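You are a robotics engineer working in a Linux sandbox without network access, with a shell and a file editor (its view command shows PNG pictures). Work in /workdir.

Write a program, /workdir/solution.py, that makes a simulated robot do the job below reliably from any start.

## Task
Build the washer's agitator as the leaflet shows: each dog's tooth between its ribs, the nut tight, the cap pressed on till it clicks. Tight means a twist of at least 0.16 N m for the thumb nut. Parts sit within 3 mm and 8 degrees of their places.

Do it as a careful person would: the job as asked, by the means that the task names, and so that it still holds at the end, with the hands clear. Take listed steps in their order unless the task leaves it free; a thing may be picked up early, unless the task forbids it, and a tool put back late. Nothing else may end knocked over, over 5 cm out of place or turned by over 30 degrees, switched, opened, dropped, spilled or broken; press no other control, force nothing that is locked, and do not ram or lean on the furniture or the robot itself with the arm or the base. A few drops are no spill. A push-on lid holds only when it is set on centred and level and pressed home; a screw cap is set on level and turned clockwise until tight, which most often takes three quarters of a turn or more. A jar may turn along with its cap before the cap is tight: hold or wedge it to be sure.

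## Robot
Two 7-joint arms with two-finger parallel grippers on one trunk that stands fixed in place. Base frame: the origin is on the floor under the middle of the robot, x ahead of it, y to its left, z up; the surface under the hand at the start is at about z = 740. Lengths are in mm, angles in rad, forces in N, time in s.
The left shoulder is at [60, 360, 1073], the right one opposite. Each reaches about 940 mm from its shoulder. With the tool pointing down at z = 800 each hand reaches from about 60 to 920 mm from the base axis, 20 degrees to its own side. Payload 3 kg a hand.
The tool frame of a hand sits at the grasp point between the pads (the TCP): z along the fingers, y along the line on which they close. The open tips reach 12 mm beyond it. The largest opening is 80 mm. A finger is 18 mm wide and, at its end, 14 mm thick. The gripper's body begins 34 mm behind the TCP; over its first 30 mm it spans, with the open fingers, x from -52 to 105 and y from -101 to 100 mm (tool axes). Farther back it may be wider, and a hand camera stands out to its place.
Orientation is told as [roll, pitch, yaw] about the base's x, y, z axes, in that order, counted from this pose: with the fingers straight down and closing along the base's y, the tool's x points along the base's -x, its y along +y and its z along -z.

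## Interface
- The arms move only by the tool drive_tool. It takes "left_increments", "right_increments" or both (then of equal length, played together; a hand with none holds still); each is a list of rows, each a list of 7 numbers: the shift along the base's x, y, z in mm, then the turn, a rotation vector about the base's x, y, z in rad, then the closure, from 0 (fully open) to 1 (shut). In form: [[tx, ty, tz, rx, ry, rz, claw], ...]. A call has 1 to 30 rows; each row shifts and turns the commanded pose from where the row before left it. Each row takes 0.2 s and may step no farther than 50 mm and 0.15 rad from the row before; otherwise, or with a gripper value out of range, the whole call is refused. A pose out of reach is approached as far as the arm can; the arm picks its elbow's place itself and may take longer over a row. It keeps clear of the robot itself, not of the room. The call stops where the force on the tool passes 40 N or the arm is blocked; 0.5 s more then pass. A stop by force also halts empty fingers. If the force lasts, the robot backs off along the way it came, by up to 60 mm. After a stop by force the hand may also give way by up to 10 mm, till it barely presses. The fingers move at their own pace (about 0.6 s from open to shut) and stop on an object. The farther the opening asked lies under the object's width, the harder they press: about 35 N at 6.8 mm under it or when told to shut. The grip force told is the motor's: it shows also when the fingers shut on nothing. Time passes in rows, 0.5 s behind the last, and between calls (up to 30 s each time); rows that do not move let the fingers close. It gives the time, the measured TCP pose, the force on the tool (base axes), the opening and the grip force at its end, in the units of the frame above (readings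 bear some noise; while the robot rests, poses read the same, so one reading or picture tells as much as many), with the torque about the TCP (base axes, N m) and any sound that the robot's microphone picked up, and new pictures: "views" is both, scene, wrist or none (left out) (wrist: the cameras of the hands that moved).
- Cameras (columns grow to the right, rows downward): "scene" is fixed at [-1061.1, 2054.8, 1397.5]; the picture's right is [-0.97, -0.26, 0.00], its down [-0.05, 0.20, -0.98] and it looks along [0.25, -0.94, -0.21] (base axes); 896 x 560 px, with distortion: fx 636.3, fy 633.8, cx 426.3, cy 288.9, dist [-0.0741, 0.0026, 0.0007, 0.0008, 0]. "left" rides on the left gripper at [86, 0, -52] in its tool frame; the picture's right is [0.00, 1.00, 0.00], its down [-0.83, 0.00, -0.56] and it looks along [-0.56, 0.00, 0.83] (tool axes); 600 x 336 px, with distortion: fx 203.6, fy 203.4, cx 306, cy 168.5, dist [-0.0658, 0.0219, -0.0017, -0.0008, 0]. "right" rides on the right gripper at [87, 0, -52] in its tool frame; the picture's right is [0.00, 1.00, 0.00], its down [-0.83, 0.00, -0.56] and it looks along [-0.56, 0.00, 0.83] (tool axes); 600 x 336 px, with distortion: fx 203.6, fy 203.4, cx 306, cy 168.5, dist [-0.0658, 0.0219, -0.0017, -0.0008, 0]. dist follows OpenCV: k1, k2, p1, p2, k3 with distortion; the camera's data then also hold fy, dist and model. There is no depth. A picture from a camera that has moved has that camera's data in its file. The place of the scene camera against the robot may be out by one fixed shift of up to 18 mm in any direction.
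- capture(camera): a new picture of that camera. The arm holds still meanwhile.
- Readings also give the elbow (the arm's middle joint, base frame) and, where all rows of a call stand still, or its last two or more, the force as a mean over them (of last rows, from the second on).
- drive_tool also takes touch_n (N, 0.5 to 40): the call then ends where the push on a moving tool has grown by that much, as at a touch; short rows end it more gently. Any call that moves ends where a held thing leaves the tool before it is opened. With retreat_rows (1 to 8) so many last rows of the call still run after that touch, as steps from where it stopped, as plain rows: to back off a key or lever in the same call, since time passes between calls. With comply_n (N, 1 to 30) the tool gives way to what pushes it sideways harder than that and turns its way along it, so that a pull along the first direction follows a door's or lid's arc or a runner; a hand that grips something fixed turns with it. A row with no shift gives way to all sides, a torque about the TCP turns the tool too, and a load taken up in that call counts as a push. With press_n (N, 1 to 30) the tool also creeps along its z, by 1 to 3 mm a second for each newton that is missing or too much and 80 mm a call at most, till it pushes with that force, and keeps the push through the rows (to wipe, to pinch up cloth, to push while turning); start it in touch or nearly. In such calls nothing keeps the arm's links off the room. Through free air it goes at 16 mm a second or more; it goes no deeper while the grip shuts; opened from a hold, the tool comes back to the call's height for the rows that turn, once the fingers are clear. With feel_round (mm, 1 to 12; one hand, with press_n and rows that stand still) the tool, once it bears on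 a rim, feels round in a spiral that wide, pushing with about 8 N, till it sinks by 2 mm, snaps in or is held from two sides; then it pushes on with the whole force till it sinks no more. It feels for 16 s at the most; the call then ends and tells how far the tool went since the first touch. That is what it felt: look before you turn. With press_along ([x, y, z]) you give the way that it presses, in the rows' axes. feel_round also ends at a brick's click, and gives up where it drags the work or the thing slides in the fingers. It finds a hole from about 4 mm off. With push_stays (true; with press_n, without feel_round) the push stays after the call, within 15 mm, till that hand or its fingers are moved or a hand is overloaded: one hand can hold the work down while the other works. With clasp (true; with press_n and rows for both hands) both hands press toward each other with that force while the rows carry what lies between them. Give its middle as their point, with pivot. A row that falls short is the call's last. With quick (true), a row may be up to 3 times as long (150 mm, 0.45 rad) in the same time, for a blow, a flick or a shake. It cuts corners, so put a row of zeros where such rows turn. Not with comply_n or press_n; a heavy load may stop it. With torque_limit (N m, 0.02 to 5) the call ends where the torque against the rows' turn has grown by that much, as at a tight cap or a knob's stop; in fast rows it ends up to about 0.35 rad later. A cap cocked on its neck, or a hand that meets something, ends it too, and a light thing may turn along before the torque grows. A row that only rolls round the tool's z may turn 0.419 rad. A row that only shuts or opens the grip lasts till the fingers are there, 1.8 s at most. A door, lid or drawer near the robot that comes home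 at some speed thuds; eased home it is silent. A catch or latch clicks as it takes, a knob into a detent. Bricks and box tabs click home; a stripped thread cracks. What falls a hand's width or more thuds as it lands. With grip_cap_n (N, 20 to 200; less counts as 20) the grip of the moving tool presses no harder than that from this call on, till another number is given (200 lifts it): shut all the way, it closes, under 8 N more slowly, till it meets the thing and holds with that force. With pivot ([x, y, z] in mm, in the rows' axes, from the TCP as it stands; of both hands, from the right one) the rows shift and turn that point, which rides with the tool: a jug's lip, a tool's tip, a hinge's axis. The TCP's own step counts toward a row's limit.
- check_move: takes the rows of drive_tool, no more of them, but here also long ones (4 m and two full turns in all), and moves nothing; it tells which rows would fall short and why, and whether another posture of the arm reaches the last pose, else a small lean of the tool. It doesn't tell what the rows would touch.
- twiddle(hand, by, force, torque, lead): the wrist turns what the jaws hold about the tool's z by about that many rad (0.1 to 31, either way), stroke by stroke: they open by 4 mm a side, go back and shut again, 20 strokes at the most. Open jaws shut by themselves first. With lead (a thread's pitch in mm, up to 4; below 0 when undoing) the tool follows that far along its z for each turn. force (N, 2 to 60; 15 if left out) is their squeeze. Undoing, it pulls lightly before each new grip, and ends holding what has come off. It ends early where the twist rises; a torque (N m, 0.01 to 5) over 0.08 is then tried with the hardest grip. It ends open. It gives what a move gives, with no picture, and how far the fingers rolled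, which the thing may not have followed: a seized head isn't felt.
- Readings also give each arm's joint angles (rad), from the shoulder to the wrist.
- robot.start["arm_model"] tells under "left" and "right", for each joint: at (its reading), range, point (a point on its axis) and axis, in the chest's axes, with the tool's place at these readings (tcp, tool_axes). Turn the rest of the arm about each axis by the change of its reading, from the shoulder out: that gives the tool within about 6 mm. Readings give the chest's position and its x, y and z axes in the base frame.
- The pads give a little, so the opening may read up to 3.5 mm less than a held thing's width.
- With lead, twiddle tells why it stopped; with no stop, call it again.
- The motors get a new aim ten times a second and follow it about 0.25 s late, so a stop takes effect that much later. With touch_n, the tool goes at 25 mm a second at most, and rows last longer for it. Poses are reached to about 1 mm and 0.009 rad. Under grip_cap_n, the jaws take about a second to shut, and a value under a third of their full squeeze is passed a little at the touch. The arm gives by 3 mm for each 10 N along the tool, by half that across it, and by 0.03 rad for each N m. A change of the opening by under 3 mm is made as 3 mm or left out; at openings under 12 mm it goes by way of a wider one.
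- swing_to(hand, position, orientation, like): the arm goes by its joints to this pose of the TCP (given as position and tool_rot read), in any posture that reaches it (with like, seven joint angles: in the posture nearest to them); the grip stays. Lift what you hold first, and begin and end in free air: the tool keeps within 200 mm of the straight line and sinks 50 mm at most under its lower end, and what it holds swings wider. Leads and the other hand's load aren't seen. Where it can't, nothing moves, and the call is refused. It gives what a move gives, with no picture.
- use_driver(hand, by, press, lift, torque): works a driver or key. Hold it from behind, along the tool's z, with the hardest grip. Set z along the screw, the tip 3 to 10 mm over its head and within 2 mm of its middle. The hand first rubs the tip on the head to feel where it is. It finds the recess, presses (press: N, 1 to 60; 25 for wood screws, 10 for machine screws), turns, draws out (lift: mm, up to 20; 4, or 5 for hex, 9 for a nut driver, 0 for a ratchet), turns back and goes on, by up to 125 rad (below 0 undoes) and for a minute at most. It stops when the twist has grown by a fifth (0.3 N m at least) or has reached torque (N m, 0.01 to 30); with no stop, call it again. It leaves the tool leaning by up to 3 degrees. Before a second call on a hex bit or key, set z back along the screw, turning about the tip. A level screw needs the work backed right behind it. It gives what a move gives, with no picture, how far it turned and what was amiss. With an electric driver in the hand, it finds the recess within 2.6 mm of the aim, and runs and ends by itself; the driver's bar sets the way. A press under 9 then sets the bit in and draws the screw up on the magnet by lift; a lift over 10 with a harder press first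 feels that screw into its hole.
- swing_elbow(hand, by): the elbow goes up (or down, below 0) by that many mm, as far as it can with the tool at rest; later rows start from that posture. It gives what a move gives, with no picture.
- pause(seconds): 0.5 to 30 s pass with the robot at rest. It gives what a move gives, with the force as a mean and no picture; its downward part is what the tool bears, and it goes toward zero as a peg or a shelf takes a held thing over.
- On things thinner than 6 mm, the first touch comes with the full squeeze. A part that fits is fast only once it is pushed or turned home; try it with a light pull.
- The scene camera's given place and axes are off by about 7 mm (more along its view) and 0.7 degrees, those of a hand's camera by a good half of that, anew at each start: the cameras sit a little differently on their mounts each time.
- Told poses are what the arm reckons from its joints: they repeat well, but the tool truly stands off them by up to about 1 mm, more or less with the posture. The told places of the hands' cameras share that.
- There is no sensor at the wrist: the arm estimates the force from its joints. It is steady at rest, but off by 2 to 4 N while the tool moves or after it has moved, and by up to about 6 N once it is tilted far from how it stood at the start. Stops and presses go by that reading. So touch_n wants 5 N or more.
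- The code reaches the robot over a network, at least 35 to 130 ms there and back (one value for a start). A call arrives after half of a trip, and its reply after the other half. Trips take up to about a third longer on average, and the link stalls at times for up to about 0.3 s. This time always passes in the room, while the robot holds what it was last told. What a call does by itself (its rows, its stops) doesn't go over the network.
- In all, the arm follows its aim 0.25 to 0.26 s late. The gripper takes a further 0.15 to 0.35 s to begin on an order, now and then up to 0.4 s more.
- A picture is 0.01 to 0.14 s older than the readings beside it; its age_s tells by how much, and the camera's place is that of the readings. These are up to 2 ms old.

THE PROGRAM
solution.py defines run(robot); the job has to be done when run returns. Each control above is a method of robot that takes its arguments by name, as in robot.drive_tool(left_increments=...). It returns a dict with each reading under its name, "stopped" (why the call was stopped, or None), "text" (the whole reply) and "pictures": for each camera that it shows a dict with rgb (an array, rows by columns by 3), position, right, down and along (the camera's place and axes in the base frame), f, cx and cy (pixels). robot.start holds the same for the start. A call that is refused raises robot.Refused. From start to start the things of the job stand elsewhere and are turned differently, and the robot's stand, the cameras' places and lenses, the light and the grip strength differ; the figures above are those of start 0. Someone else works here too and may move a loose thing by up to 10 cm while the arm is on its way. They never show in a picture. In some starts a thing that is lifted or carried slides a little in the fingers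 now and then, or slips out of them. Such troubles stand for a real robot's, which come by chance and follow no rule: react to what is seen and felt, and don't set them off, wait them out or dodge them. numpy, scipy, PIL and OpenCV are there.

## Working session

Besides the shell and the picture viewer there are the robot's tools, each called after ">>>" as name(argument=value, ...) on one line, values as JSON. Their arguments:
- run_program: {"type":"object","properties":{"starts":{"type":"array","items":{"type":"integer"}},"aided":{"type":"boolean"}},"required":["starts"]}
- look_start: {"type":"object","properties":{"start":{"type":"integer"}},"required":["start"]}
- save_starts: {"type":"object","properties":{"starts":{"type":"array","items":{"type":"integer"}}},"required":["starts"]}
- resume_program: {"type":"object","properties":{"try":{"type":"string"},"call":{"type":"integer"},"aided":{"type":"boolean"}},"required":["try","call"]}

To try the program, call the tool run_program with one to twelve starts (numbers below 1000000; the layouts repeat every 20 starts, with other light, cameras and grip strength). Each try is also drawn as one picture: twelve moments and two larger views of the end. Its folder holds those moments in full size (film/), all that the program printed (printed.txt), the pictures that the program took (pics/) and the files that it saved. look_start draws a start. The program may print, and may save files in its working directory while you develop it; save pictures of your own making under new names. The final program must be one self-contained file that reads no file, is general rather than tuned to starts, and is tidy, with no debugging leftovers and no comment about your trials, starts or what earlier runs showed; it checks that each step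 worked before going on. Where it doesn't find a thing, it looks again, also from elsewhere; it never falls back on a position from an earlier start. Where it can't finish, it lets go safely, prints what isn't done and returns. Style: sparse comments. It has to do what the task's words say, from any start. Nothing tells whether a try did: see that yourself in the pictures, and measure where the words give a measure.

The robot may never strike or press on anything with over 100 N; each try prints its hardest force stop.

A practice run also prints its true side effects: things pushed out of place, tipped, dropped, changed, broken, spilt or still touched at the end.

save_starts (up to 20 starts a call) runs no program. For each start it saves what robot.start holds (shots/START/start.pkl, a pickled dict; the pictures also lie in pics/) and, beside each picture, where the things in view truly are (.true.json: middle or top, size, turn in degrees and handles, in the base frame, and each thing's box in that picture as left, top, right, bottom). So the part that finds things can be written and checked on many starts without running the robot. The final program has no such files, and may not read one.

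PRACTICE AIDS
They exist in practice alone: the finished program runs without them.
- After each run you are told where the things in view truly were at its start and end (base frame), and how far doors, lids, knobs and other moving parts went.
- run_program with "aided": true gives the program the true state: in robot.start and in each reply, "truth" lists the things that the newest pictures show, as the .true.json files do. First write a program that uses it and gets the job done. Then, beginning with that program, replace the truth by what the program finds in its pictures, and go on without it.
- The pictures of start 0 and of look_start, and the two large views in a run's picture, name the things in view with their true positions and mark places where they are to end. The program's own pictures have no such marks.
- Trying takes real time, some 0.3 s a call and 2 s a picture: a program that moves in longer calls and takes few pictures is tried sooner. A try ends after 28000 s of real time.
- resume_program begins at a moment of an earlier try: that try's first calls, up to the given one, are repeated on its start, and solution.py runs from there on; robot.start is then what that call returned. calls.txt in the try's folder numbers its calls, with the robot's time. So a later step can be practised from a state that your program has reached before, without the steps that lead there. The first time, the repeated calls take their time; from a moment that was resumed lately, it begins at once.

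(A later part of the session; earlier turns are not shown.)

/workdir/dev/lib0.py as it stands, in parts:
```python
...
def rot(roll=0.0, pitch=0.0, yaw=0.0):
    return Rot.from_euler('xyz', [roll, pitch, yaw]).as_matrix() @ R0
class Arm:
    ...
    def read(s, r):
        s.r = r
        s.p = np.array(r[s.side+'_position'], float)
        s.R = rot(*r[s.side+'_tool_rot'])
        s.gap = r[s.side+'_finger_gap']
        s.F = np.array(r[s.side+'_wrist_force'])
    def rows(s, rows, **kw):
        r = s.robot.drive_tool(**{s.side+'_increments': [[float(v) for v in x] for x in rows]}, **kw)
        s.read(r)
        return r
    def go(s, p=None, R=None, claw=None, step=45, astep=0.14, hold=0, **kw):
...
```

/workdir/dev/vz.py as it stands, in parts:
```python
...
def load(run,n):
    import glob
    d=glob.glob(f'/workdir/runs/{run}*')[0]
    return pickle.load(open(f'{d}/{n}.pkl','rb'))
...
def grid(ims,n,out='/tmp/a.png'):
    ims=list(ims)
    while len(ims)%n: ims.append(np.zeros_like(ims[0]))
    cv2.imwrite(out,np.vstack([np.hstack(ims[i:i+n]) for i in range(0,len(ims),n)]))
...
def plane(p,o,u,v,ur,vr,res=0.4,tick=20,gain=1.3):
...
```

View /tmp/a.png

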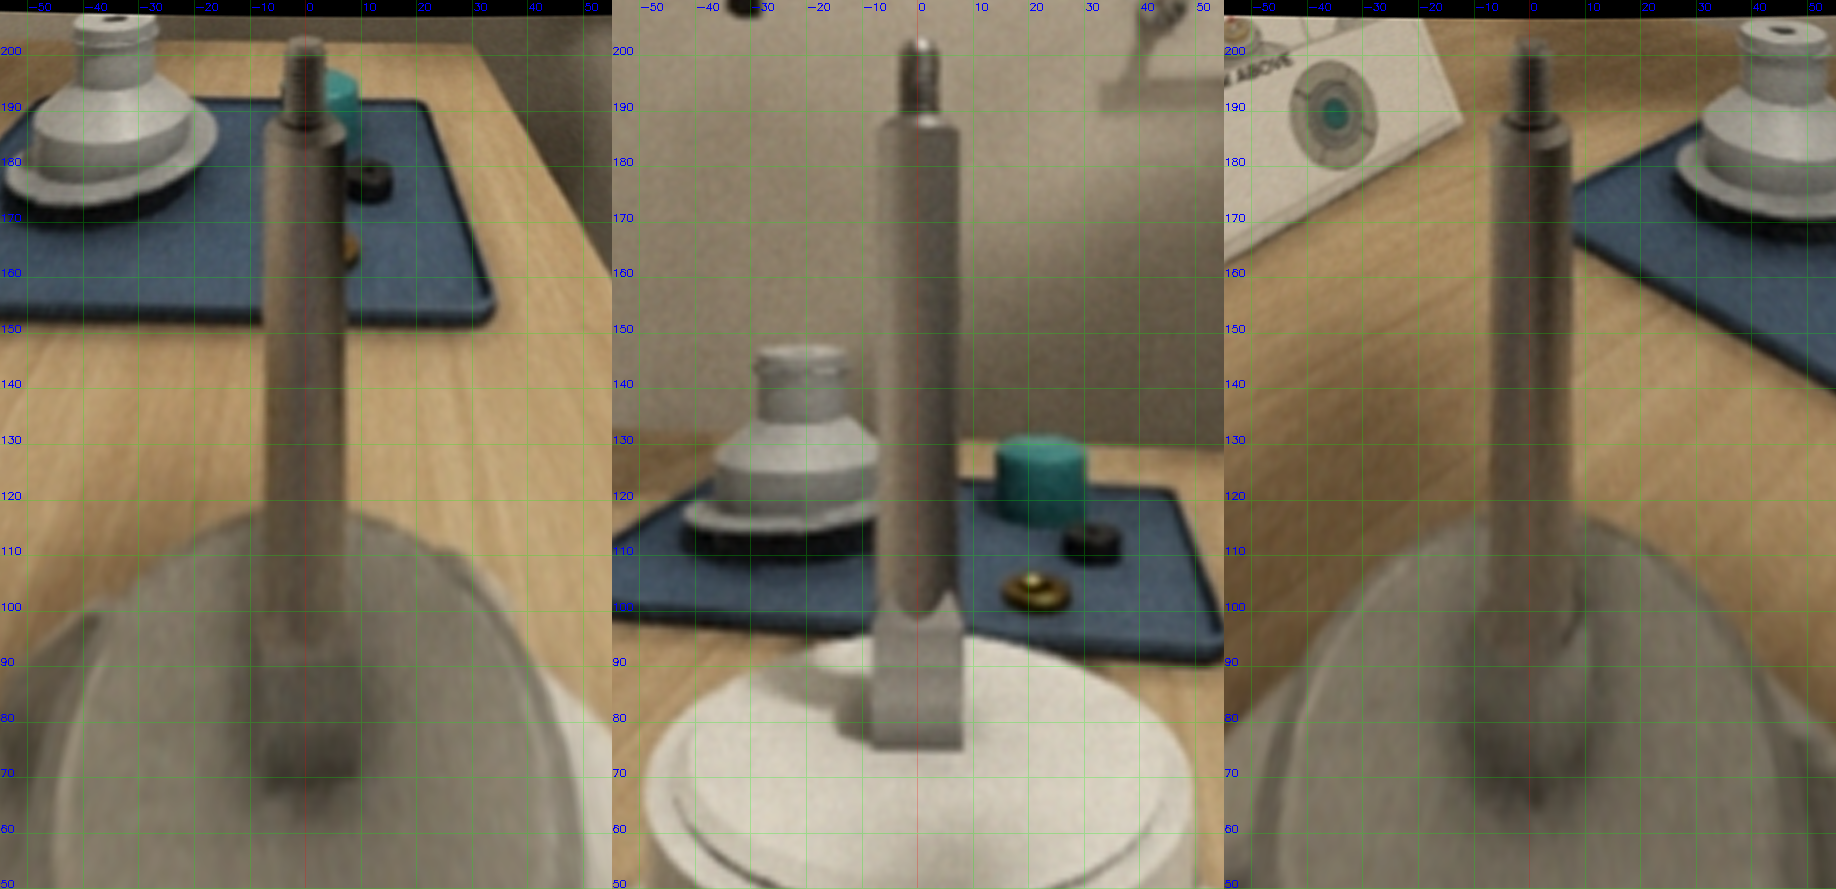

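View /tmp/b.png

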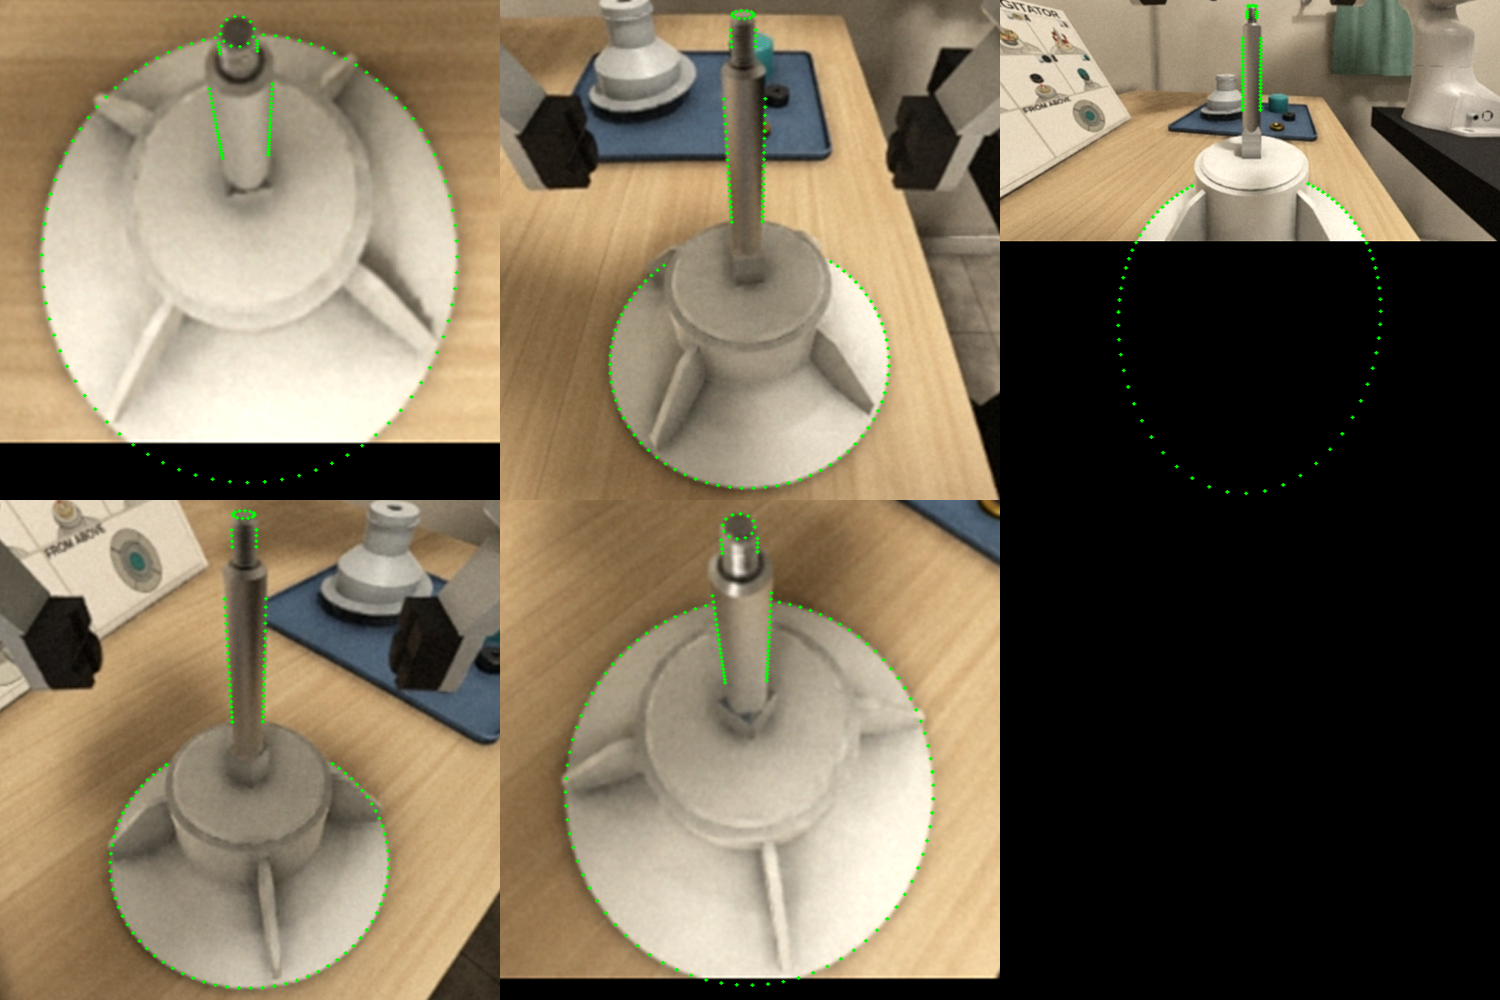

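```bash
cd /workdir/dev; cat > e4.py <<'E'
def run(robot):
    L, Rr = Arm(robot,'left'), Arm(robot,'right')
    D = math.radians
    def pr(t): print(t, L.p, L.r['left_tool_rot'], L.r['left_joint angles'], L.r['left_elbow'], L.F, L.r['stopped'], L.r['time_s'])
    pr('start')
    L.rows([[-20,-45,-10,0,0,0,0]]*5); pr('moved')
    L.read(robot.pause(seconds=1)); pr('pause')
    L.rows([[0]*7]); pr('zero')
    L.rows([[0]*7]); pr('zero')
    for i in range(6):
        L.rows([[0.3,0,0,0,0,0,0]]); pr('+.3')
    for i in range(6):
        L.rows([[0,0,-0.3,0,0,0,0]]); pr('z-.3')
    Rr.go([400,-400,1050])
    L.go([448,49,1020])
    r=robot.check_move(left_increments=[[0,0,0,0,0,1.0,0],[0,0,0,0,0,0.5,0],[0,0,0,0,0,0.5,0]]); print(r)
    r=robot.check_move(left_increments=[[0,0,0,0,0,1.0,0]]); print({k:v for k,v in r.items()})
    for y in (40,70,80,90,100,110,120):
        L.go([448,49,1020],rot(0,D(15),D(y))); pr(y)
    print(L.r['text'])
    for y in (60,0,-60,-120,-180,-220,-240,-250,-260,-270,-280):
        L.go([448,49,1020],rot(0,D(15),D(y))); pr(y)
    print(L.r['text'])
    for y in (-220,-180):
        L.go([448,49,1020],rot(0,D(15),D(y))); pr(y)
    for y in (-180,-220,-240,-260,-270,-200,-150,-120):
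        L.go([448,49,1020],rot(0,D(48),D(y))); pr(y)
    L.read(robot.swing_elbow(hand='left',by=-50)); pr('elbow')
    L.go(L.p+[0,0,30]); pr('up')
    L.go(L.p+[0,0,-30]); pr('down')
E
cat lib0.py e4.py > ../solution.py
```

```text
(no output)
```

>>> run_program(starts=[0], aided=true)

```text
start 0: the program crashed; ended at 0 s after 1 calls; force stops 0; side effects: none; picture: runs/006_start0/film.png
truly, at the start (base frame, mm): agitator base middle [448.0, 19.0, 841.0], turned 100.0 degrees; thrust ring middle [583.0, 252.0, 748.0], turned -98.0 degrees; ratchet cam middle [589.0, 357.0, 753.0], turned -98.0 degrees; ratchet dog middle [424.0, 367.0, 753.0], turned -88.0 degrees; ratchet dog middle [413.0, 291.0, 753.0], turned -113.0 degrees; ratchet dog middle [493.0, 355.0, 753.0], turned -106.0 degrees; ratchet dog middle [482.0, 284.0, 753.0], turned -78.0 degrees; spiral auger middle [581.0, -317.0, 796.0], turned -89.0 degrees; agitator cap middle [452.0, -387.0, 767.0], turned -89.0 degrees; blue auger tray middle [521.0, -318.0, 746.0], turned -89.0 degrees; blue ratchet tray middle [508.0, 323.0, 746.0], turned -98.0 degrees; agitator leaflet middle [843.0, -16.0, 873.0], turned -75.0 degrees
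truly, at the end (base frame, mm): agitator base middle [448.0, 19.0, 841.0], turned 100.0 degrees; thrust ring middle [583.0, 252.0, 748.0], turned -98.0 degrees; ratchet cam middle [589.0, 357.0, 753.0], turned -98.0 degrees; ratchet dog middle [424.0, 367.0, 753.0], turned -88.0 degrees; ratchet dog middle [413.0, 291.0, 753.0], turned -113.0 degrees; ratchet dog middle [493.0, 355.0, 753.0], turned -106.0 degrees; ratchet dog middle [482.0, 284.0, 753.0], turned -78.0 degrees; spiral auger middle [581.0, -317.0, 796.0], turned -89.0 degrees; agitator cap middle [452.0, -387.0, 767.0], turned -89.0 degrees; blue auger tray middle [521.0, -318.0, 746.0], turned -89.0 degrees; blue ratchet tray middle [508.0, 323.0, 746.0], turned -98.0 degrees; agitator leaflet middle [843.0, -16.0, 873.0], turned -75.0 degrees
start [ 539.6  339.2 1110.3] [0.0, 0.0, 0.002] [0.014, -0.23, 0.028, 2.224, 0.007, 1.148, 0.038] [68.0, 358.0, 1399.0] [0. 0. 0.] None 0.0
Traceback (most recent call last):
  File "solution.py", line 46, in run
    L.rows([[-20,-45,-10,0,0,0,0]]*5); pr('moved')
    ~~~~~~^^^^^^^^^^^^^^^^^^^^^^^^^^^
  File "solution.py", line 19, in rows
    r = s.robot.drive_tool(**{s.side+'_increments': [[float(v) for v in x] for x in rows]}, **kw)
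Refused: row 1 steps farther than a row can; nothing moved
```

```bash
cd /workdir/dev; sed -i 's/\[-20,-45,-10,0/[-20,-40,-10,0/' e4.py; cat lib0.py e4.py > ../solution.py
```

```text
(no output)
```

>>> run_program(starts=[0], aided=true)

```text
start 0: the program ran to its end; ended at 62 s after 51 calls; force stops 0; side effects: none; picture: runs/007_start0/film.png
truly, at the start (base frame, mm): agitator base middle [448.0, 19.0, 841.0], turned 100.0 degrees; thrust ring middle [583.0, 252.0, 748.0], turned -98.0 degrees; ratchet cam middle [589.0, 357.0, 753.0], turned -98.0 degrees; ratchet dog middle [424.0, 367.0, 753.0], turned -88.0 degrees; ratchet dog middle [413.0, 291.0, 753.0], turned -113.0 degrees; ratchet dog middle [493.0, 355.0, 753.0], turned -106.0 degrees; ratchet dog middle [482.0, 284.0, 753.0], turned -78.0 degrees; spiral auger middle [581.0, -317.0, 796.0], turned -89.0 degrees; agitator cap middle [452.0, -387.0, 767.0], turned -89.0 degrees; blue auger tray middle [521.0, -318.0, 746.0], turned -89.0 degrees; blue ratchet tray middle [508.0, 323.0, 746.0], turned -98.0 degrees; agitator leaflet middle [843.0, -16.0, 873.0], turned -75.0 degrees
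truly, at the end (base frame, mm): agitator base middle [448.0, 19.0, 841.0], turned 100.0 degrees; thrust ring middle [583.0, 252.0, 748.0], turned -98.0 degrees; ratchet cam middle [589.0, 357.0, 753.0], turned -98.0 degrees; ratchet dog middle [424.0, 367.0, 753.0], turned -88.0 degrees; ratchet dog middle [413.0, 291.0, 753.0], turned -113.0 degrees; ratchet dog middle [493.0, 355.0, 753.0], turned -106.0 degrees; ratchet dog middle [482.0, 284.0, 753.0], turned -78.0 degrees; spiral auger middle [581.0, -317.0, 796.0], turned -89.0 degrees; bronze bearing middle [444.0, -244.0, 748.0], turned -89.0 degrees; thumb nut middle [420.0, -312.0, 751.0], turned -89.0 degrees; agitator cap middle [452.0, -387.0, 767.0], turned -89.0 degrees; blue auger tray middle [521.0, -318.0, 746.0], turned -89.0 degrees; blue ratchet tray middle [508.0, 323.0, 746.0], turned -98.0 degrees; hand towel middle [77.0, -682.0, 996.0], its own corners [[258.0, -672.0, 824.0], [-92.0, -677.0, 824.0], [-100.0, -703.0, 852.0], [243.0, -696.0, 852.0]], 7% lying open; agitator leaflet middle [843.0, -16.0, 873.0], turned -75.0 degrees
elbow: [297.2, 552.9, 1189.0]
right_position: [400.5, -399.6, 1049.5]
right_tool_rot: [0.0, 0.0, 0.0]
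right_wrist_force: [0.6, -1.3, -0.8]
right_ft_torque: [0.34, 0.04, -0.04]
right_finger_gap: 80.0
right_grip_force: 0.1
right_joint angles: [-0.03, -0.632, -0.084, 2.723, -0.058, 1.051, -0.068]
right_elbow: [-60.0, -363.0, 1377.0]
left joints allow a turn about the tool's z of: [0.175, -6.283]
chest position: [0.0, -0.3, 1073.0]
chest axes: [[1.0, 0.0001, -0.0001], [-0.0001, 1.0, 0.0003], [0.0001, -0.0003, 1.0]]
-220 [ 449.3   49.5 1019.4] [0.0, 0.262, 2.452] [-1.021, 0.963, 1.82, 2.409, -1.168, 1.082, -2.384] [258.0, 530.1, 1269.9] [ 0.2  0.8 -0.7] None 45.4
-180 [ 446.7   49.7 1020.3] [-0.002, 0.262, 3.138] [-1.0, 0.759, 1.843, 2.379, -1.091, 1.117, -1.695] [236.1, 486.9, 1317.0] [ 1.9 -1.  -0.6] None 46.9
-180 [ 448.5   48.7 1019.9] [0.002, 0.831, -3.138] [-1.147, 0.56, 1.99, 2.567, -1.67, 1.0, -1.192] [186.1, 456.2, 1358.9] [ 1.9 -2.   1.2] None 48.5
-220 [ 448.    48.5 1019.9] [-0.009, 0.845, 2.435] [-1.248, 0.759, 1.782, 2.592, -2.005, 0.457, -1.738] [202.0, 529.1, 1313.9] [ 0.2 -0.8  0.7] None 50.3
-240 [ 447.9   49.9 1019.2] [0.007, 0.836, 2.098] [-1.213, 0.644, 1.597, 2.543, -1.742, 0.038, -2.281] [202.9, 507.0, 1327.0] [ 0.4 -0.1  0.1] None 51.5
-260 [ 447.6   48.3 1020.9] [-0.002, 0.841, 1.743] [-1.201, 1.101, 1.592, 2.592, -1.182, 0.347, -3.285] [239.1, 591.9, 1217.0] [ 0.3 -0.2  0. ] None 52.7
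-270 [ 448.5   48.9 1019.4] [-0.002, 0.836, 1.569] [-1.18, 1.293, 1.609, 2.546, -1.075, 0.56, -3.552] [252.0, 609.0, 1162.0] [ 0.6  0.1 -1.8] None 53.7
-200 [ 447.2   50.1 1020.1] [0.0, 0.843, 2.796] [-1.213, 0.742, 1.911, 2.628, -1.913, 0.805, -1.44] [201.0, 514.0, 1325.0] [ 1.3 -0.8  1.3] None 56.2
-150 [ 448.6   47.9 1021. ] [-0.005, 0.836, -2.619] [-0.853, 0.335, 1.836, 2.375, -1.274, 1.279, -0.929] [174.9, 371.0, 1378.9] [ 2.1 -3.1  0.3] None 58.1
-120 [ 447.5   48.7 1020.1] [0.009, 0.834, -2.093] [-0.234, 0.304, 1.255, 2.117, -0.967, 1.567, -0.679] [193.9, 311.1, 1367.0] [ 0.9 -2.8  1.1] None 59.5
elbow [ 447.7   48.7 1019.6] [0.007, 0.834, -2.096] [-0.363, 0.668, 1.518, 2.086, -1.196, 1.854, -0.555] [276.0, 354.1, 1318.1] [ 0.  -2.4 -0.8] None 60.8
up [ 447.1   48.8 1050. ] [0.005, 0.834, -2.098] [-0.403, 0.648, 1.587, 2.061, -1.173, 1.892, -0.597] [266.9, 358.9, 1326.0] [ 0.8 -3.5 -2.9] None 61.6
down [ 447.4   48.3 1019.7] [0.005, 0.838, -2.096] [-0.36, 0.665, 1.515, 2.086, -1.196, 1.854, -0.555] [275.1, 353.0, 1319.1] [ 1.4 -2.5  1.3] None 62.4
```

```bash
cd /workdir/runs/007_start0; head -60 printed.txt | cut -c1-900
```

```text
start [ 539.6  339.2 1110.3] [0.0, 0.0, 0.002] [0.014, -0.23, 0.028, 2.224, 0.007, 1.148, 0.038] [68.0, 358.0, 1399.0] [0. 0. 0.] None 0.0
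moved [ 439.   138.7 1060.6] [0.002, 0.0, 0.002] [0.206, -0.33, 0.307, 2.436, 0.113, 1.023, 0.44] [28.1, 341.0, 1397.1] [ 1.5 -0.5  0.2] None 1.7
pause [ 439.4  138.8 1060.5] [0.0, 0.0, 0.0] [0.206, -0.328, 0.305, 2.436, 0.113, 1.023, 0.438] [28.1, 341.0, 1397.1] [ 1.3 -0.3  0.2] None 3.2
zero [ 439.4  138.9 1060.5] [0.0, 0.0, 0.0] [0.206, -0.328, 0.305, 2.436, 0.113, 1.023, 0.438] [28.1, 341.0, 1397.1] [ 1.3 -0.2  0.2] None 4.0
zero [ 439.4  138.8 1060.5] [0.0, 0.0, 0.0] [0.206, -0.328, 0.305, 2.436, 0.113, 1.023, 0.438] [28.1, 341.0, 1397.1] [ 1.3 -0.2  0.2] None 4.8
+.3 [ 439.4  138.8 1060.5] [0.0, 0.0, 0.0] [0.206, -0.328, 0.305, 2.436, 0.113, 1.023, 0.438] [28.1, 341.0, 1397.1] [ 1.4 -0.2  0.2] None 5.5
+.3 [ 440.5  139.1 1060.4] [0.0, 0.0, 0.002] [0.204, -0.326, 0.305, 2.433, 0.113, 1.023, 0.436] [29.1, 340.9, 1398.0] [ 1.2  0.3 -0.1] None 6.3
+.3 [ 440.4  139.1 1060.4] [0.0, 0.0, 0.002] [0.204, -0.326, 0.305, 2.433, 0.113, 1.023, 0.436] [29.1, 340.9, 1398.0] [ 1.1  0.3 -0.1] None 7.2
+.3 [ 440.4  139.1 1060.4] [0.0, 0.0, 0.002] [0.204, -0.326, 0.305, 2.433, 0.113, 1.023, 0.436] [29.1, 340.9, 1398.0] [ 1.2  0.3 -0.1] None 8.0
+.3 [ 441.6  139.3 1060.6] [0.0, 0.0, 0.0] [0.204, -0.323, 0.305, 2.431, 0.112, 1.023, 0.436] [30.1, 341.0, 1398.1] [0.4 0.1 0. ] None 8.8
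+.3 [ 441.5  139.3 1060.5] [0.0, 0.0, 0.002] [0.204, -0.325, 0.305, 2.431, 0.112, 1.023, 0.436] [30.1, 341.0, 1398.1] [ 0.5  0.1 -0.2] None 9.5
z-.3 [ 441.6  139.3 1060.5] [0.0, 0.0, 0.002] [0.204, -0.325, 0.305, 2.431, 0.112, 1.023, 0.436] [30.1, 341.0, 1398.1] [ 0.5  0.1 -0.1] None 10.3
z-.3 [ 441.4  139.4 1059.5] [0.0, 0.0, 0.0] [0.204, -0.323, 0.305, 2.433, 0.112, 1.019, 0.436] [30.1, 341.0, 1398.1] [ 0.3 -0.2  0.5] None 11.0
z-.3 [ 441.5  139.4 1059.6] [0.0, 0.0, 0.002] [0.204, -0.323, 0.305, 2.433, 0.112, 1.019, 0.436] [30.1, 341.0, 1398.1] [ 0.3 -0.1  0.4] None 11.8
z-.3 [ 441.5  139.4 1059.6] [0.0, 0.0, 0.002] [0.204, -0.323, 0.305, 2.433, 0.112, 1.019, 0.436] [30.1, 341.0, 1398.1] [ 0.3 -0.1  0.5] None 12.6
z-.3 [ 441.3  139.3 1058.4] [0.0, 0.0, 0.0] [0.204, -0.321, 0.305, 2.435, 0.112, 1.018, 0.436] [30.1, 341.0, 1398.1] [ 0.7 -0.6  0.2] None 13.4
z-.3 [ 441.3  139.3 1058.6] [0.0, 0.0, 0.002] [0.204, -0.321, 0.305, 2.435, 0.112, 1.018, 0.436] [30.1, 341.0, 1398.1] [ 0.9 -0.6  0.1] None 14.2
{'stopped': None, 'text': 'every row is in reach', 'every row is in reach': '', 'truth': [{'name': 'agitator base', 'centre': [448.0, 19.0, 841.0], 'size': [200.0, 200.0, 203.0], 'yaw': 100.0, 'tilt': 0, 'foot_top_z': [740.0, 943.0]}, {'name': 'thrust ring', 'centre': [583.0, 252.0, 748.0], 'size': [48.0, 48.0, 9.0], 'yaw': -98.0, 'tilt': 0, 'foot_top_z': [744.0, 753.0]}, {'name': 'ratchet cam', 'centre': [589.0, 357.0, 753.0], 'size': [82.0, 82.0, 18.0], 'yaw': -98.0, 'tilt': 0, 'foot_top_z': [744.0, 762.0], 'handles': [[589.0, 357.0, 756.0]]}, {'name': 'ratchet dog', 'centre': [424.0, 367.0, 753.0], 'size': [13.0, 25.0, 18.0], 'yaw': -88.0, 'tilt': 0, 'foot_top_z': [744.0, 762.0]}, {'name': 'ratchet dog', 'centre': [413.0, 291.0, 753.0], 'size': [13.0, 25.0, 18.0], 'yaw':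 -113.0, 'tilt': 0, 'foot_top_z': [744.0, 762.0]}, {'name': 'ratchet dog', 'centre': [493.0, 355.0, 753.0], 'size': 
{'stopped': None, 'text': 'every row is in reach', 'every row is in reach': '', 'truth': [{'name': 'agitator base', 'centre': [448.0, 19.0, 841.0], 'size': [200.0, 200.0, 203.0], 'yaw': 100.0, 'tilt': 0, 'foot_top_z': [740.0, 943.0]}, {'name': 'thrust ring', 'centre': [583.0, 252.0, 748.0], 'size': [48.0, 48.0, 9.0], 'yaw': -98.0, 'tilt': 0, 'foot_top_z': [744.0, 753.0]}, {'name': 'ratchet cam', 'centre': [589.0, 357.0, 753.0], 'size': [82.0, 82.0, 18.0], 'yaw': -98.0, 'tilt': 0, 'foot_top_z': [744.0, 762.0], 'handles': [[589.0, 357.0, 756.0]]}, {'name': 'ratchet dog', 'centre': [424.0, 367.0, 753.0], 'size': [13.0, 25.0, 18.0], 'yaw': -88.0, 'tilt': 0, 'foot_top_z': [744.0, 762.0]}, {'name': 'ratchet dog', 'centre': [413.0, 291.0, 753.0], 'size': [13.0, 25.0, 18.0], 'yaw': -113.0, 'tilt': 0, 'foot_top_z': [744.0, 762.0]}, {'name': 'ratchet dog', 'centre': [493.0, 355.0, 753.0], 'size': 
40 [ 447.8   49.6 1019.5] [-0.005, 0.26, 0.698] [0.204, -0.058, 0.391, 2.265, 0.321, 1.021, 1.11] [109.9, 317.9, 1392.9] [ 0.4  0.2 -0.5] None 19.0
70 [ 447.5   48.5 1019.9] [0.0, 0.26, 1.223] [0.195, -0.124, 0.412, 2.36, 0.398, 0.867, 1.573] [89.2, 321.1, 1395.9] [ 0.3 -0.1 -1. ] None 20.4
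80 [ 448.7   49.2 1020.2] [0.002, 0.26, 1.395] [0.188, -0.143, 0.424, 2.389, 0.41, 0.815, 1.733] [82.0, 321.1, 1396.2] [ 0.6  0.1 -1.3] None 21.3
90 [ 447.9   49.1 1020.1] [0.0, 0.269, 1.569] [0.182, -0.166, 0.442, 2.423, 0.428, 0.754, 1.897] [75.0, 321.0, 1397.1] [-0.9 -0.8 -1.2] None 22.3
100 [ 447.7   49.  1019.9] [0.004, 0.258, 1.747] [0.047, -0.192, 0.588, 2.442, 0.442, 0.721, 2.068] [65.0, 313.8, 1396.1] [-0.3  0.1 -0.2] None 23.3
110 [ 448.3   48.5 1019.9] [-0.005, 0.26, 1.918] [-0.463, -0.365, 1.094, 2.438, 0.693, 0.766, 2.075] [23.9, 260.1, 1382.1] [ 1.  -0.3 -1.3] None 24.2
120 [ 447.4   49.2 1020.3] [0.0, 0.265, 2.094] [-0.677, -0.648, 1.269, 2.423, 0.984, 0.923, 2.072] [-24.0, 191.0, 1340.0] [ 0.9 -0.9  0.4] None 25.2
time_s: 25.2
left_position: [447.4, 49.2, 1020.3]
left_tool_rot: [0.0, 0.265, 2.094]
left_wrist_force: [0.9, -0.9, 0.4]
left_ft_torque: [0.21, 0.01, 0.03]
left_finger_gap: 80.0
left_grip_force: 0.0
left_joint angles: [-0.677, -0.648, 1.269, 2.423, 0.984, 0.923, 2.072]
left_elbow: [-24.0, 191.0, 1340.0]
right_position: [400.5, -399.2, 1049.6]
right_tool_rot: [0.0, 0.0, 0.0]
right_wrist_force: [-0.1, -1.0, -0.9]
right_ft_torque: [0.27, -0.06, -0.03]
right_finger_gap: 80.0
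right_grip_force: 0.1
right_joint angles: [-0.03, -0.632, -0.084, 2.723, -0.058, 1.051, -0.068]
right_elbow: [-60.0, -363.0, 1377.0]
left joints allow a turn about the tool's z of: [6.109, 0.0]
chest position: [0.1, 0.2, 1073.0]
chest axes: [[1.0, 0.0, -0.0001], [0.0, 1.0, -0.0001], [0.0001, 0.0001, 1.0]]
60 [ 448.3   48.4 1020.4] [0.002, 0.259, 1.046] [-0.7, -0.297, 1.253, 2.3, 0.639, 1.035, 1.225] [58.9, 256.3, 1383.0] [ 0.3  0.  -0.9] None 27.6
0 [ 448.5   49.6 1020.2] [-0.003, 0.262, -0.002] [-0.747, 0.124, 1.396, 2.147, 0.044, 1.18, 0.639] [154.0, 337.0, 1385.0] [ 0.6 -0.1 -1.5] None 29.8
-60 [ 447.6   49.1 1020.5] [0.0, 0.262, -1.051] [-0.668, 0.29, 1.449, 2.098, -0.363, 1.293, -0.087] [189.1, 357.9, 1373.0] [ 0.9 -0.6 -0.5] None 31.9
-120 [ 447.2   48.9 1020.1] [0.005, 0.264, -2.091] [-0.874, 0.456, 1.733, 2.231, -0.752, 1.216, -0.84] [204.0, 405.0, 1363.0] [ 1.4 -1.3 -0.8] None 34.1
-180 [ 448.2   49.  1019.8] [-0.002, 0.265, -3.136] [-0.995, 0.757, 1.838, 2.375, -1.096, 1.115, -1.686] [236.1, 485.1, 1318.0] [ 1.6  0.2 -0.3] None 36.2
-220 [ 448.4   49.  1019.5] [-0.005, 0.26, 2.44] [-1.018, 0.97, 1.82, 2.409, -1.175, 1.091, -2.389] [258.9, 530.0, 1268.0] [0.9 0.3 0.3] None 38.0
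-240 [ 448.2   49.4 1019.9] [0.009, 0.26, 2.098] [-1.009, 1.079, 1.806, 2.395, -1.155, 1.115, -2.768] [271.2, 544.8, 1238.9] [ 0.7  0.  -0.2] None 39.3
-250 [ 448.4   49.2 1019.6] [0.0, 0.264, 1.914] [-1.0, 1.122, 1.801, 2.384, -1.147, 1.138, -2.958] [277.0, 548.8, 1227.1] [ 0.4 -0.1 -1.1] None 40.3
-260 [ 447.8   48.5 1021.2] [-0.002, 0.264, 1.753] [-0.988, 1.162, 1.801, 2.367, -1.127, 1.168, -3.135] [282.0, 551.9, 1216.0] [ 0.5  0.3 -0.7] None 41.3
-270 [ 447.8   48.2 1019.8] [-0.002, 0.255, 1.565] [-0.965, 1.197, 1.794, 2.34, -1.103, 1.215, -3.334] [290.1, 550.9, 1205.0] [ 0.1  0.4 -0.2] None 42.2
-280 [ 447.2   49.4 1019.9] [0.002, 0.265, 1.394] [-0.949, 1.253, 1.796, 2.32, -1.093, 1.265, -3.512] [297.2, 552.9, 1189.0] [ 0.8 -0.2 -0.9] None 43.2
time_s: 43.2
left_position: [447.2, 49.4, 1019.9]
left_tool_rot: [0.002, 0.265, 1.394]
```

```bash
cd /workdir/dev; python3 -c "
from vz import *
ims=[]
p=load('005','g_0_0'); o=np.array(p['tcp'])+[-2,0,-7]
ims.append(plane(p,o,[1,0,0],[0,0,1],(-125,65),(-20,130),0.2,10,1.6))
p=load('005','g_50_90'); o=np.array(p['tcp'])+[-2,0,-7]
ims.append(plane(p,o,[1,0,0],[0,0,1],(-70,110),(-20,130),0.2,10,1.6))
cv2.imwrite('/tmp/a.png',np.hstack(ims))
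ims=[cv2.rotate(np.clip(load('005',n)['rgb'][170:,150:450,::-1]*2.,0,255).astype(np.uint8),cv2.ROTATE_180) for n in ['own_0_0','own_50_0','own_80_0']]+[np.clip(load('005','g_0_under')['rgb'][80:246,150:450,::-1]*1.5,0,255).astype(np.uint8)]
grid([cv2.resize(i,None,fx=2.5,fy=2.5,interpolation=cv2.INTER_CUBIC) for i in ims],2,'/tmp/b.png')
"
```

```text
(no output)
```

View /tmp/a.png

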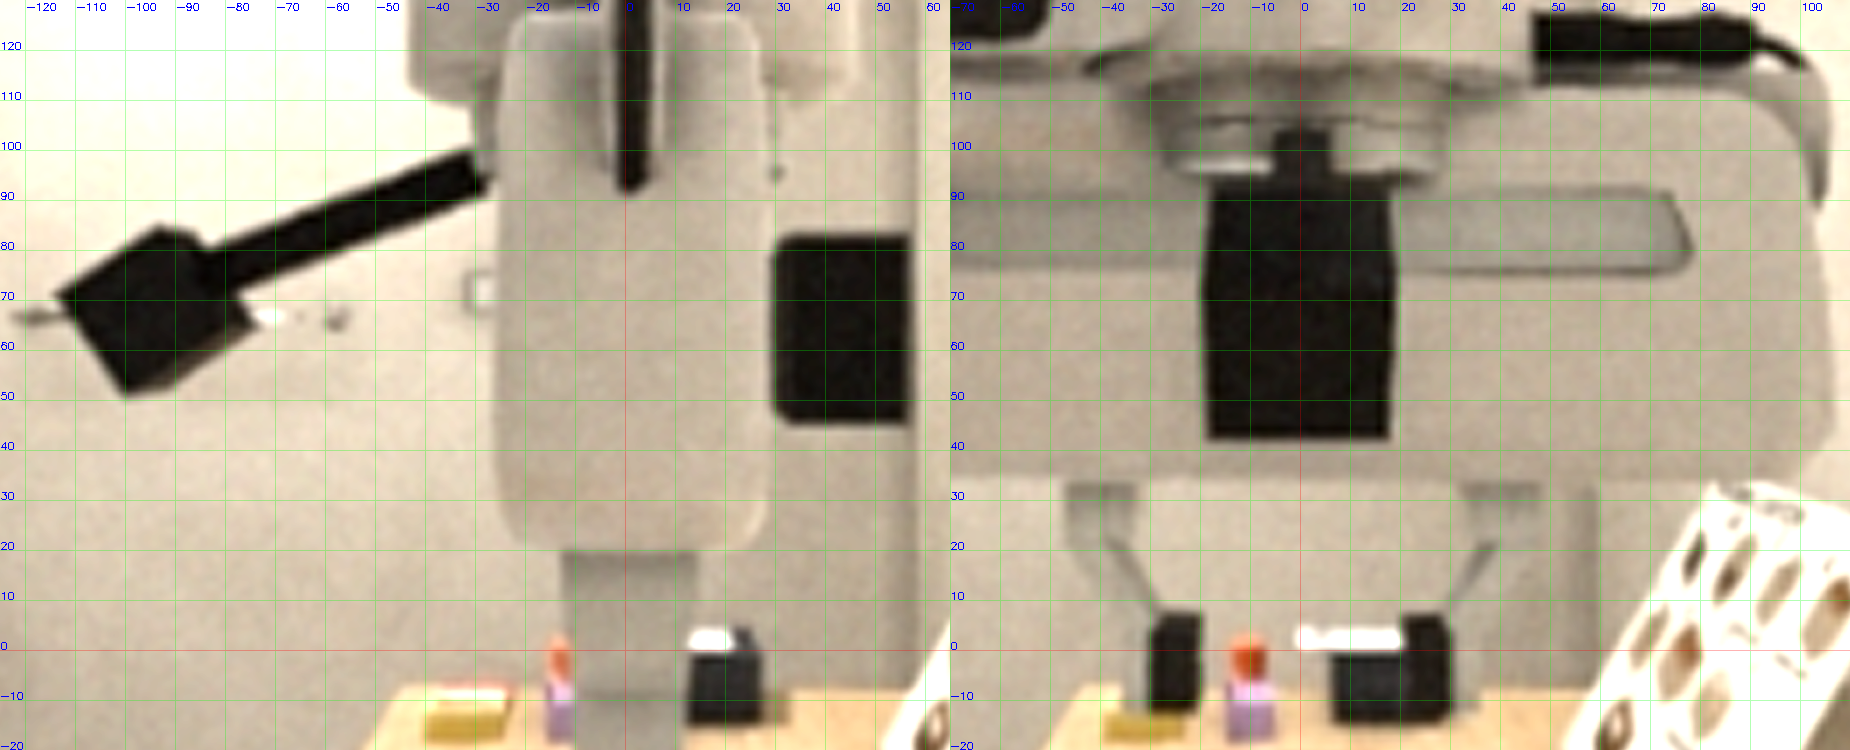

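View /tmp/b.png

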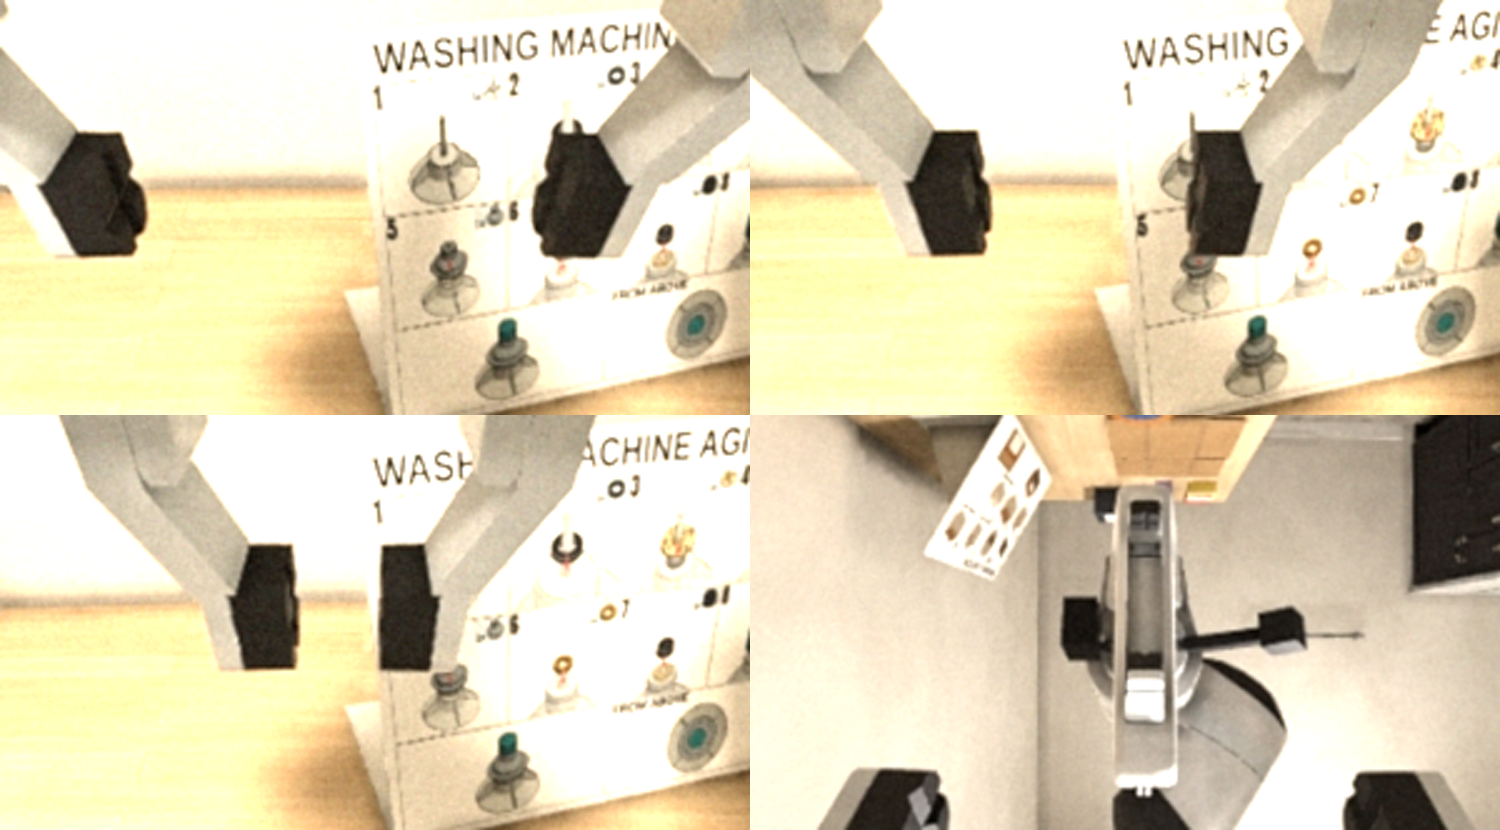

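```bash
cd /workdir/dev; cat > lib1.py <<'E'
import math, pickle
import numpy as np
from scipy.spatial.transform import Rotation as Rot
D=math.radians
R0 = np.diag([-1.0, 1.0, -1.0])
def rot(roll=0.0, pitch=0.0, yaw=0.0):
    return Rot.from_euler('xyz', [roll, pitch, yaw]).as_matrix() @ R0
def ex(a): return np.array([math.cos(a),math.sin(a),0])
UP=np.array([0,0,1.])
class Arm:
    def __init__(s, robot, side):
        s.robot, s.side = robot, side
        s.read(robot.start); s.cp,s.cR=s.p,s.R
        s.claw = 1 - s.gap/80 if s.gap < 79 else 0.0
        if s.r[side+'_grip_force']>5: s.claw=1.0
    def read(s, r):
        s.r = r
        s.p = np.array(r[s.side+'_position'], float)
        s.R = rot(*r[s.side+'_tool_rot'])
        s.gap = r[s.side+'_finger_gap']
        s.F = np.array(r[s.side+'_wrist_force'])
        return r
    def pr(s,t=''):
        r=s.r; k=s.side
        print(t,'t',r['time_s'],'p',s.p,'cmd',s.cp.round(1),'rot',r[k+'_tool_rot'],'gap',s.gap,r[k+'_grip_force'],'F',s.F,r[k+'_ft_torque'],r['stopped'],[l for l in r['text'].split('\n') if not l.startswith(('left','right','chest','time'))])
    def rows(s, rows, **kw):
        r = s.robot.drive_tool(**{s.side+'_increments': [[float(v) for v in x] for x in rows]}, **kw)
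        s.read(r)
        for x in rows: s.cp=s.cp+x[:3]; s.cR=Rot.from_rotvec(x[3:6]).as_matrix()@s.cR
        if r['stopped'] or 'press_n' in kw: s.cp,s.cR=s.p,s.R
        return r
    def go(s, p=None, R=None, gap=None, step=45, astep=0.14, hold=0, **kw):
        p = s.cp if p is None else np.array(p, float)
        R = s.cR if R is None else R
        if gap is not None: s.claw = 1-gap/80
        d = p - s.cp
        w = Rot.from_matrix(R @ s.cR.T).as_rotvec()
        n = max(1, int(math.ceil(max(np.linalg.norm(d)/step, np.linalg.norm(w)/astep))))
        rows = [[*(d/n), *(w/n), s.claw]]*n + [[0]*6+[s.claw]]*hold
        while len(rows) > 30:
            r=s.rows(rows[:30], **kw); rows = rows[30:]
            if r['stopped']: return r
        return s.rows(rows, **kw)
    def swing(s,p,yaw0,yaw1,th0,th1,gap=None):
        n=int(abs(yaw1-yaw0)/1.5)+1; p0=s.cp
        for i in range(1,n+1): s.go(p0+(np.array(p)-p0)*i/n, rot(0,th0+(th1-th0)*i/n,yaw0+(yaw1-yaw0)*i/n),gap)
    def snap(s, name=None):
        r = s.robot.capture(camera=s.side)
        pic = r['pictures'][s.side]
        if name:
            pickle.dump(dict(pic, tcp=s.p, R=s.R, gap=s.gap, truth=r.get('truth')), open(name+'.pkl','wb'))
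        return pic
    def cam_at(s, c, R, **kw):
        return s.go(np.array(c) - R @ np.array([86.5,0,-52]), R, **kw)
E
cat > e5.py <<'E'
def run(robot):
    L, Rr = Arm(robot,'left'), Arm(robot,'right')
    Rr.go([450,-400,1000])
    B=np.array([448.2,19.7,740]); th=D(44); az=D(-220)
    ring=np.array([583,252.3,744])
    off=lambda az,u: ex(az)*2.5+UP*u
    L.swing(ring+off(az,150),0,az,0,th,gap=66)
    L.go(ring+off(az,50),hold=1); L.snap('ring_pre'); L.pr('pre')
    L.go(ring+off(az,16),step=10,touch_n=8); L.pr('down')
    L.go(gap=0); L.pr('shut'); 
    L.go(L.cp+UP*40,step=20,hold=1); L.snap('ring_held'); L.pr('lift')
    L.go(L.cp+UP*200)
    L.go(B+off(az,203+16+15),hold=1); L.snap('ring_hover'); L.pr('hover')
    L.go(B+off(az,150),step=10,touch_n=7); L.pr('down'); L.snap('ring_mid')
    L.go(B+off(az,109),step=10,touch_n=7); L.pr('down'); L.snap('ring_low')
    L.go(gap=60,hold=2); L.pr('open'); L.snap('ring_rel')
    L.go(B+off(az,240),step=25); L.snap('ring_after')
    cam=np.array([589,357.6,744]); a0=D(-98.5-180)
    L.swing(cam+off(a0,200),az,a0,th,th,gap=48)
    L.go(cam+off(a0,60),hold=1); L.snap('cam_pre'); L.pr('pre')
    L.go(cam+off(a0,22.6),step=10,touch_n=8); L.pr('down')
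    L.go(gap=0); L.pr('shut'); 
    L.go(L.cp+UP*40,step=20,hold=1); L.snap('cam_held'); L.pr('lift')
    L.go(L.cp+UP*200); a1=D(100-360)
    L.swing(B+off(a1,203+22.6+15),a0,a1,th,th); L.go(hold=1); L.snap('cam_hover'); L.pr('hover')
    L.go(B+off(a1,140),step=10,touch_n=7); L.pr('down'); L.snap('cam_mid')
    L.go(B+off(a1,108),step=4,touch_n=7); L.pr('down'); L.snap('cam_low')
    L.go(gap=38,hold=2); L.pr('open'); L.snap('cam_rel')
    L.go(B+off(a1,240),step=25); L.snap('cam_after')
    print(L.r['text'])
E
cat lib1.py e5.py > ../solution.py
```

```text
(no output)
```

>>> run_program(starts=[0], aided=true)

```text
start 0: the program ran to its end; ended at 47 s after 40 calls; force stops 1, the hardest at 40 N; side effects: none; picture: runs/008_start0/film.png
truly, at the start (base frame, mm): agitator base middle [448.0, 19.0, 841.0], turned 100.0 degrees; thrust ring middle [583.0, 252.0, 748.0], turned -98.0 degrees; ratchet cam middle [589.0, 357.0, 753.0], turned -98.0 degrees; ratchet dog middle [424.0, 367.0, 753.0], turned -88.0 degrees; ratchet dog middle [413.0, 291.0, 753.0], turned -113.0 degrees; ratchet dog middle [493.0, 355.0, 753.0], turned -106.0 degrees; ratchet dog middle [482.0, 284.0, 753.0], turned -78.0 degrees; spiral auger middle [581.0, -317.0, 796.0], turned -89.0 degrees; agitator cap middle [452.0, -387.0, 767.0], turned -89.0 degrees; blue auger tray middle [521.0, -318.0, 746.0], turned -89.0 degrees; blue ratchet tray middle [508.0, 323.0, 746.0], turned -98.0 degrees; agitator leaflet middle [843.0, -16.0, 873.0], turned -75.0 degrees
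truly, at the end (base frame, mm): agitator base middle [447.0, 18.0, 841.0], turned 100.0 degrees; thrust ring middle [448.0, 17.0, 823.0], turned -97.0 degrees; ratchet cam middle [589.0, 357.0, 753.0], turned -98.0 degrees; ratchet dog middle [424.0, 367.0, 753.0], turned -88.0 degrees; ratchet dog middle [413.0, 291.0, 753.0], turned -113.0 degrees; ratchet dog middle [493.0, 355.0, 753.0], turned -106.0 degrees; ratchet dog middle [482.0, 284.0, 753.0], turned -78.0 degrees; spiral auger middle [581.0, -317.0, 796.0], turned -89.0 degrees; bronze bearing middle [444.0, -244.0, 748.0], turned -89.0 degrees; thumb nut middle [420.0, -312.0, 751.0], turned -89.0 degrees; agitator cap middle [452.0, -387.0, 767.0], turned -89.0 degrees; blue auger tray middle [521.0, -318.0, 746.0], turned -89.0 degrees; blue ratchet tray middle [508.0, 323.0, 746.0], turned -98.0 degrees; agitator leaflet middle [843.0, -16.0, 873.0], turned -75.0 degrees
0.07] None []
shut t 36.8 p [529.1 219.8 781.7] cmd [589.4 360.1 766.6] rot [-0.003, 0.774, 1.852] gap 0.0 26.7 F [-0.3 -0.2  1.1] [-0.05, 0.02, 0.07] None []
lift t 37.9 p [528.9 219.5 821.4] cmd [589.4 360.1 806.6] rot [-0.003, 0.774, 1.852] gap 0.0 27.1 F [ 1.  -1.1 -1.6] [-0.04, -0.07, -0.04] None []
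hover t 42.3 p [448.4  27.  956. ] cmd [447.8  25.6 956.2] rot [-0.021, 0.775, 2.032] gap 0.0 0.0 F [ 1.3 -1.2 -0.4] [0.0, -0.24, -0.08] None ['stops so far: 1, the hardest at 40 N']
down t 43.3 p [448.5  27.  955.3] cmd [448.5  27.  955.3] rot [-0.021, 0.775, 2.032] gap 0.0 0.1 F [-0.1  1.9  0.9] [-0.05, -0.2, 0.03] stopped in row 1 (left hand): the force on the tool changed by as much as was asked; the commanded pose now lies on the row's line, as far along as the tool got ['stops so far: 1, the hardest at 40 N', "stopped in row 1 (left hand): the force on the tool changed by as much as was asked; the commanded pose now lies on the row's line, as far along as the tool got"]
down t 44.4 p [448.3  26.8 955.4] cmd [448.3  26.8 955.4] rot [-0.021, 0.775, 2.032] gap 0.0 0.1 F [0.2 1.  1.3] [-0.18, 0.08, -0.03] stopped in row 2 (left hand): the force on the tool changed by as much as was asked; the commanded pose now lies on the row's line, as far along as the tool got ['stops so far: 1, the hardest at 40 N', "stopped in row 2 (left hand): the force on the tool changed by as much as was asked; the commanded pose now lies on the row's line, as far along as the tool got"]
open t 46.0 p [448.3  26.8 955.4] cmd [448.3  26.8 955.4] rot [-0.021, 0.775, 2.032] gap 38.0 0.0 F [0.1 0.7 0.8] [-0.12, 0.02, -0.09] None ['stops so far: 1, the hardest at 40 N']
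time_s: 47.0
left_position: [448.1, 22.3, 979.9]
left_tool_rot: [-0.019, 0.773, 2.033]
left_wrist_force: [0.6, -0.2, -1.1]
left_ft_torque: [-0.16, -0.19, -0.02]
left_finger_gap: 38.0
left_grip_force: 0.0
left_joint angles: [-0.794, 0.422, 1.274, 2.323, -2.271, -0.129, -1.613]
left_elbow: [222.1, 413.0, 1351.1]
right_position: [449.6, -399.7, 1000.0]
right_tool_rot: [0.0, 0.0, 0.0]
right_wrist_force: [-0.4, -0.7, 0.7]
right_ft_torque: [0.14, 0.09, -0.12]
right_finger_gap: 80.0
right_grip_force: 0.0
right_joint angles: [-0.026, -0.379, -0.077, 2.665, -0.037, 0.855, -0.073]
right_elbow: [18.9, -364.9, 1396.9]
left joints allow a turn about the tool's z of: [2.618, -4.712]
chest position: [0.0, 0.2, 1073.0]
chest axes: [[1.0, 0.0, -0.0002], [0.0, 1.0, -0.0002], [0.0002, 0.0002, 1.0]]
stops so far: 1, the hardest at 40 N
```

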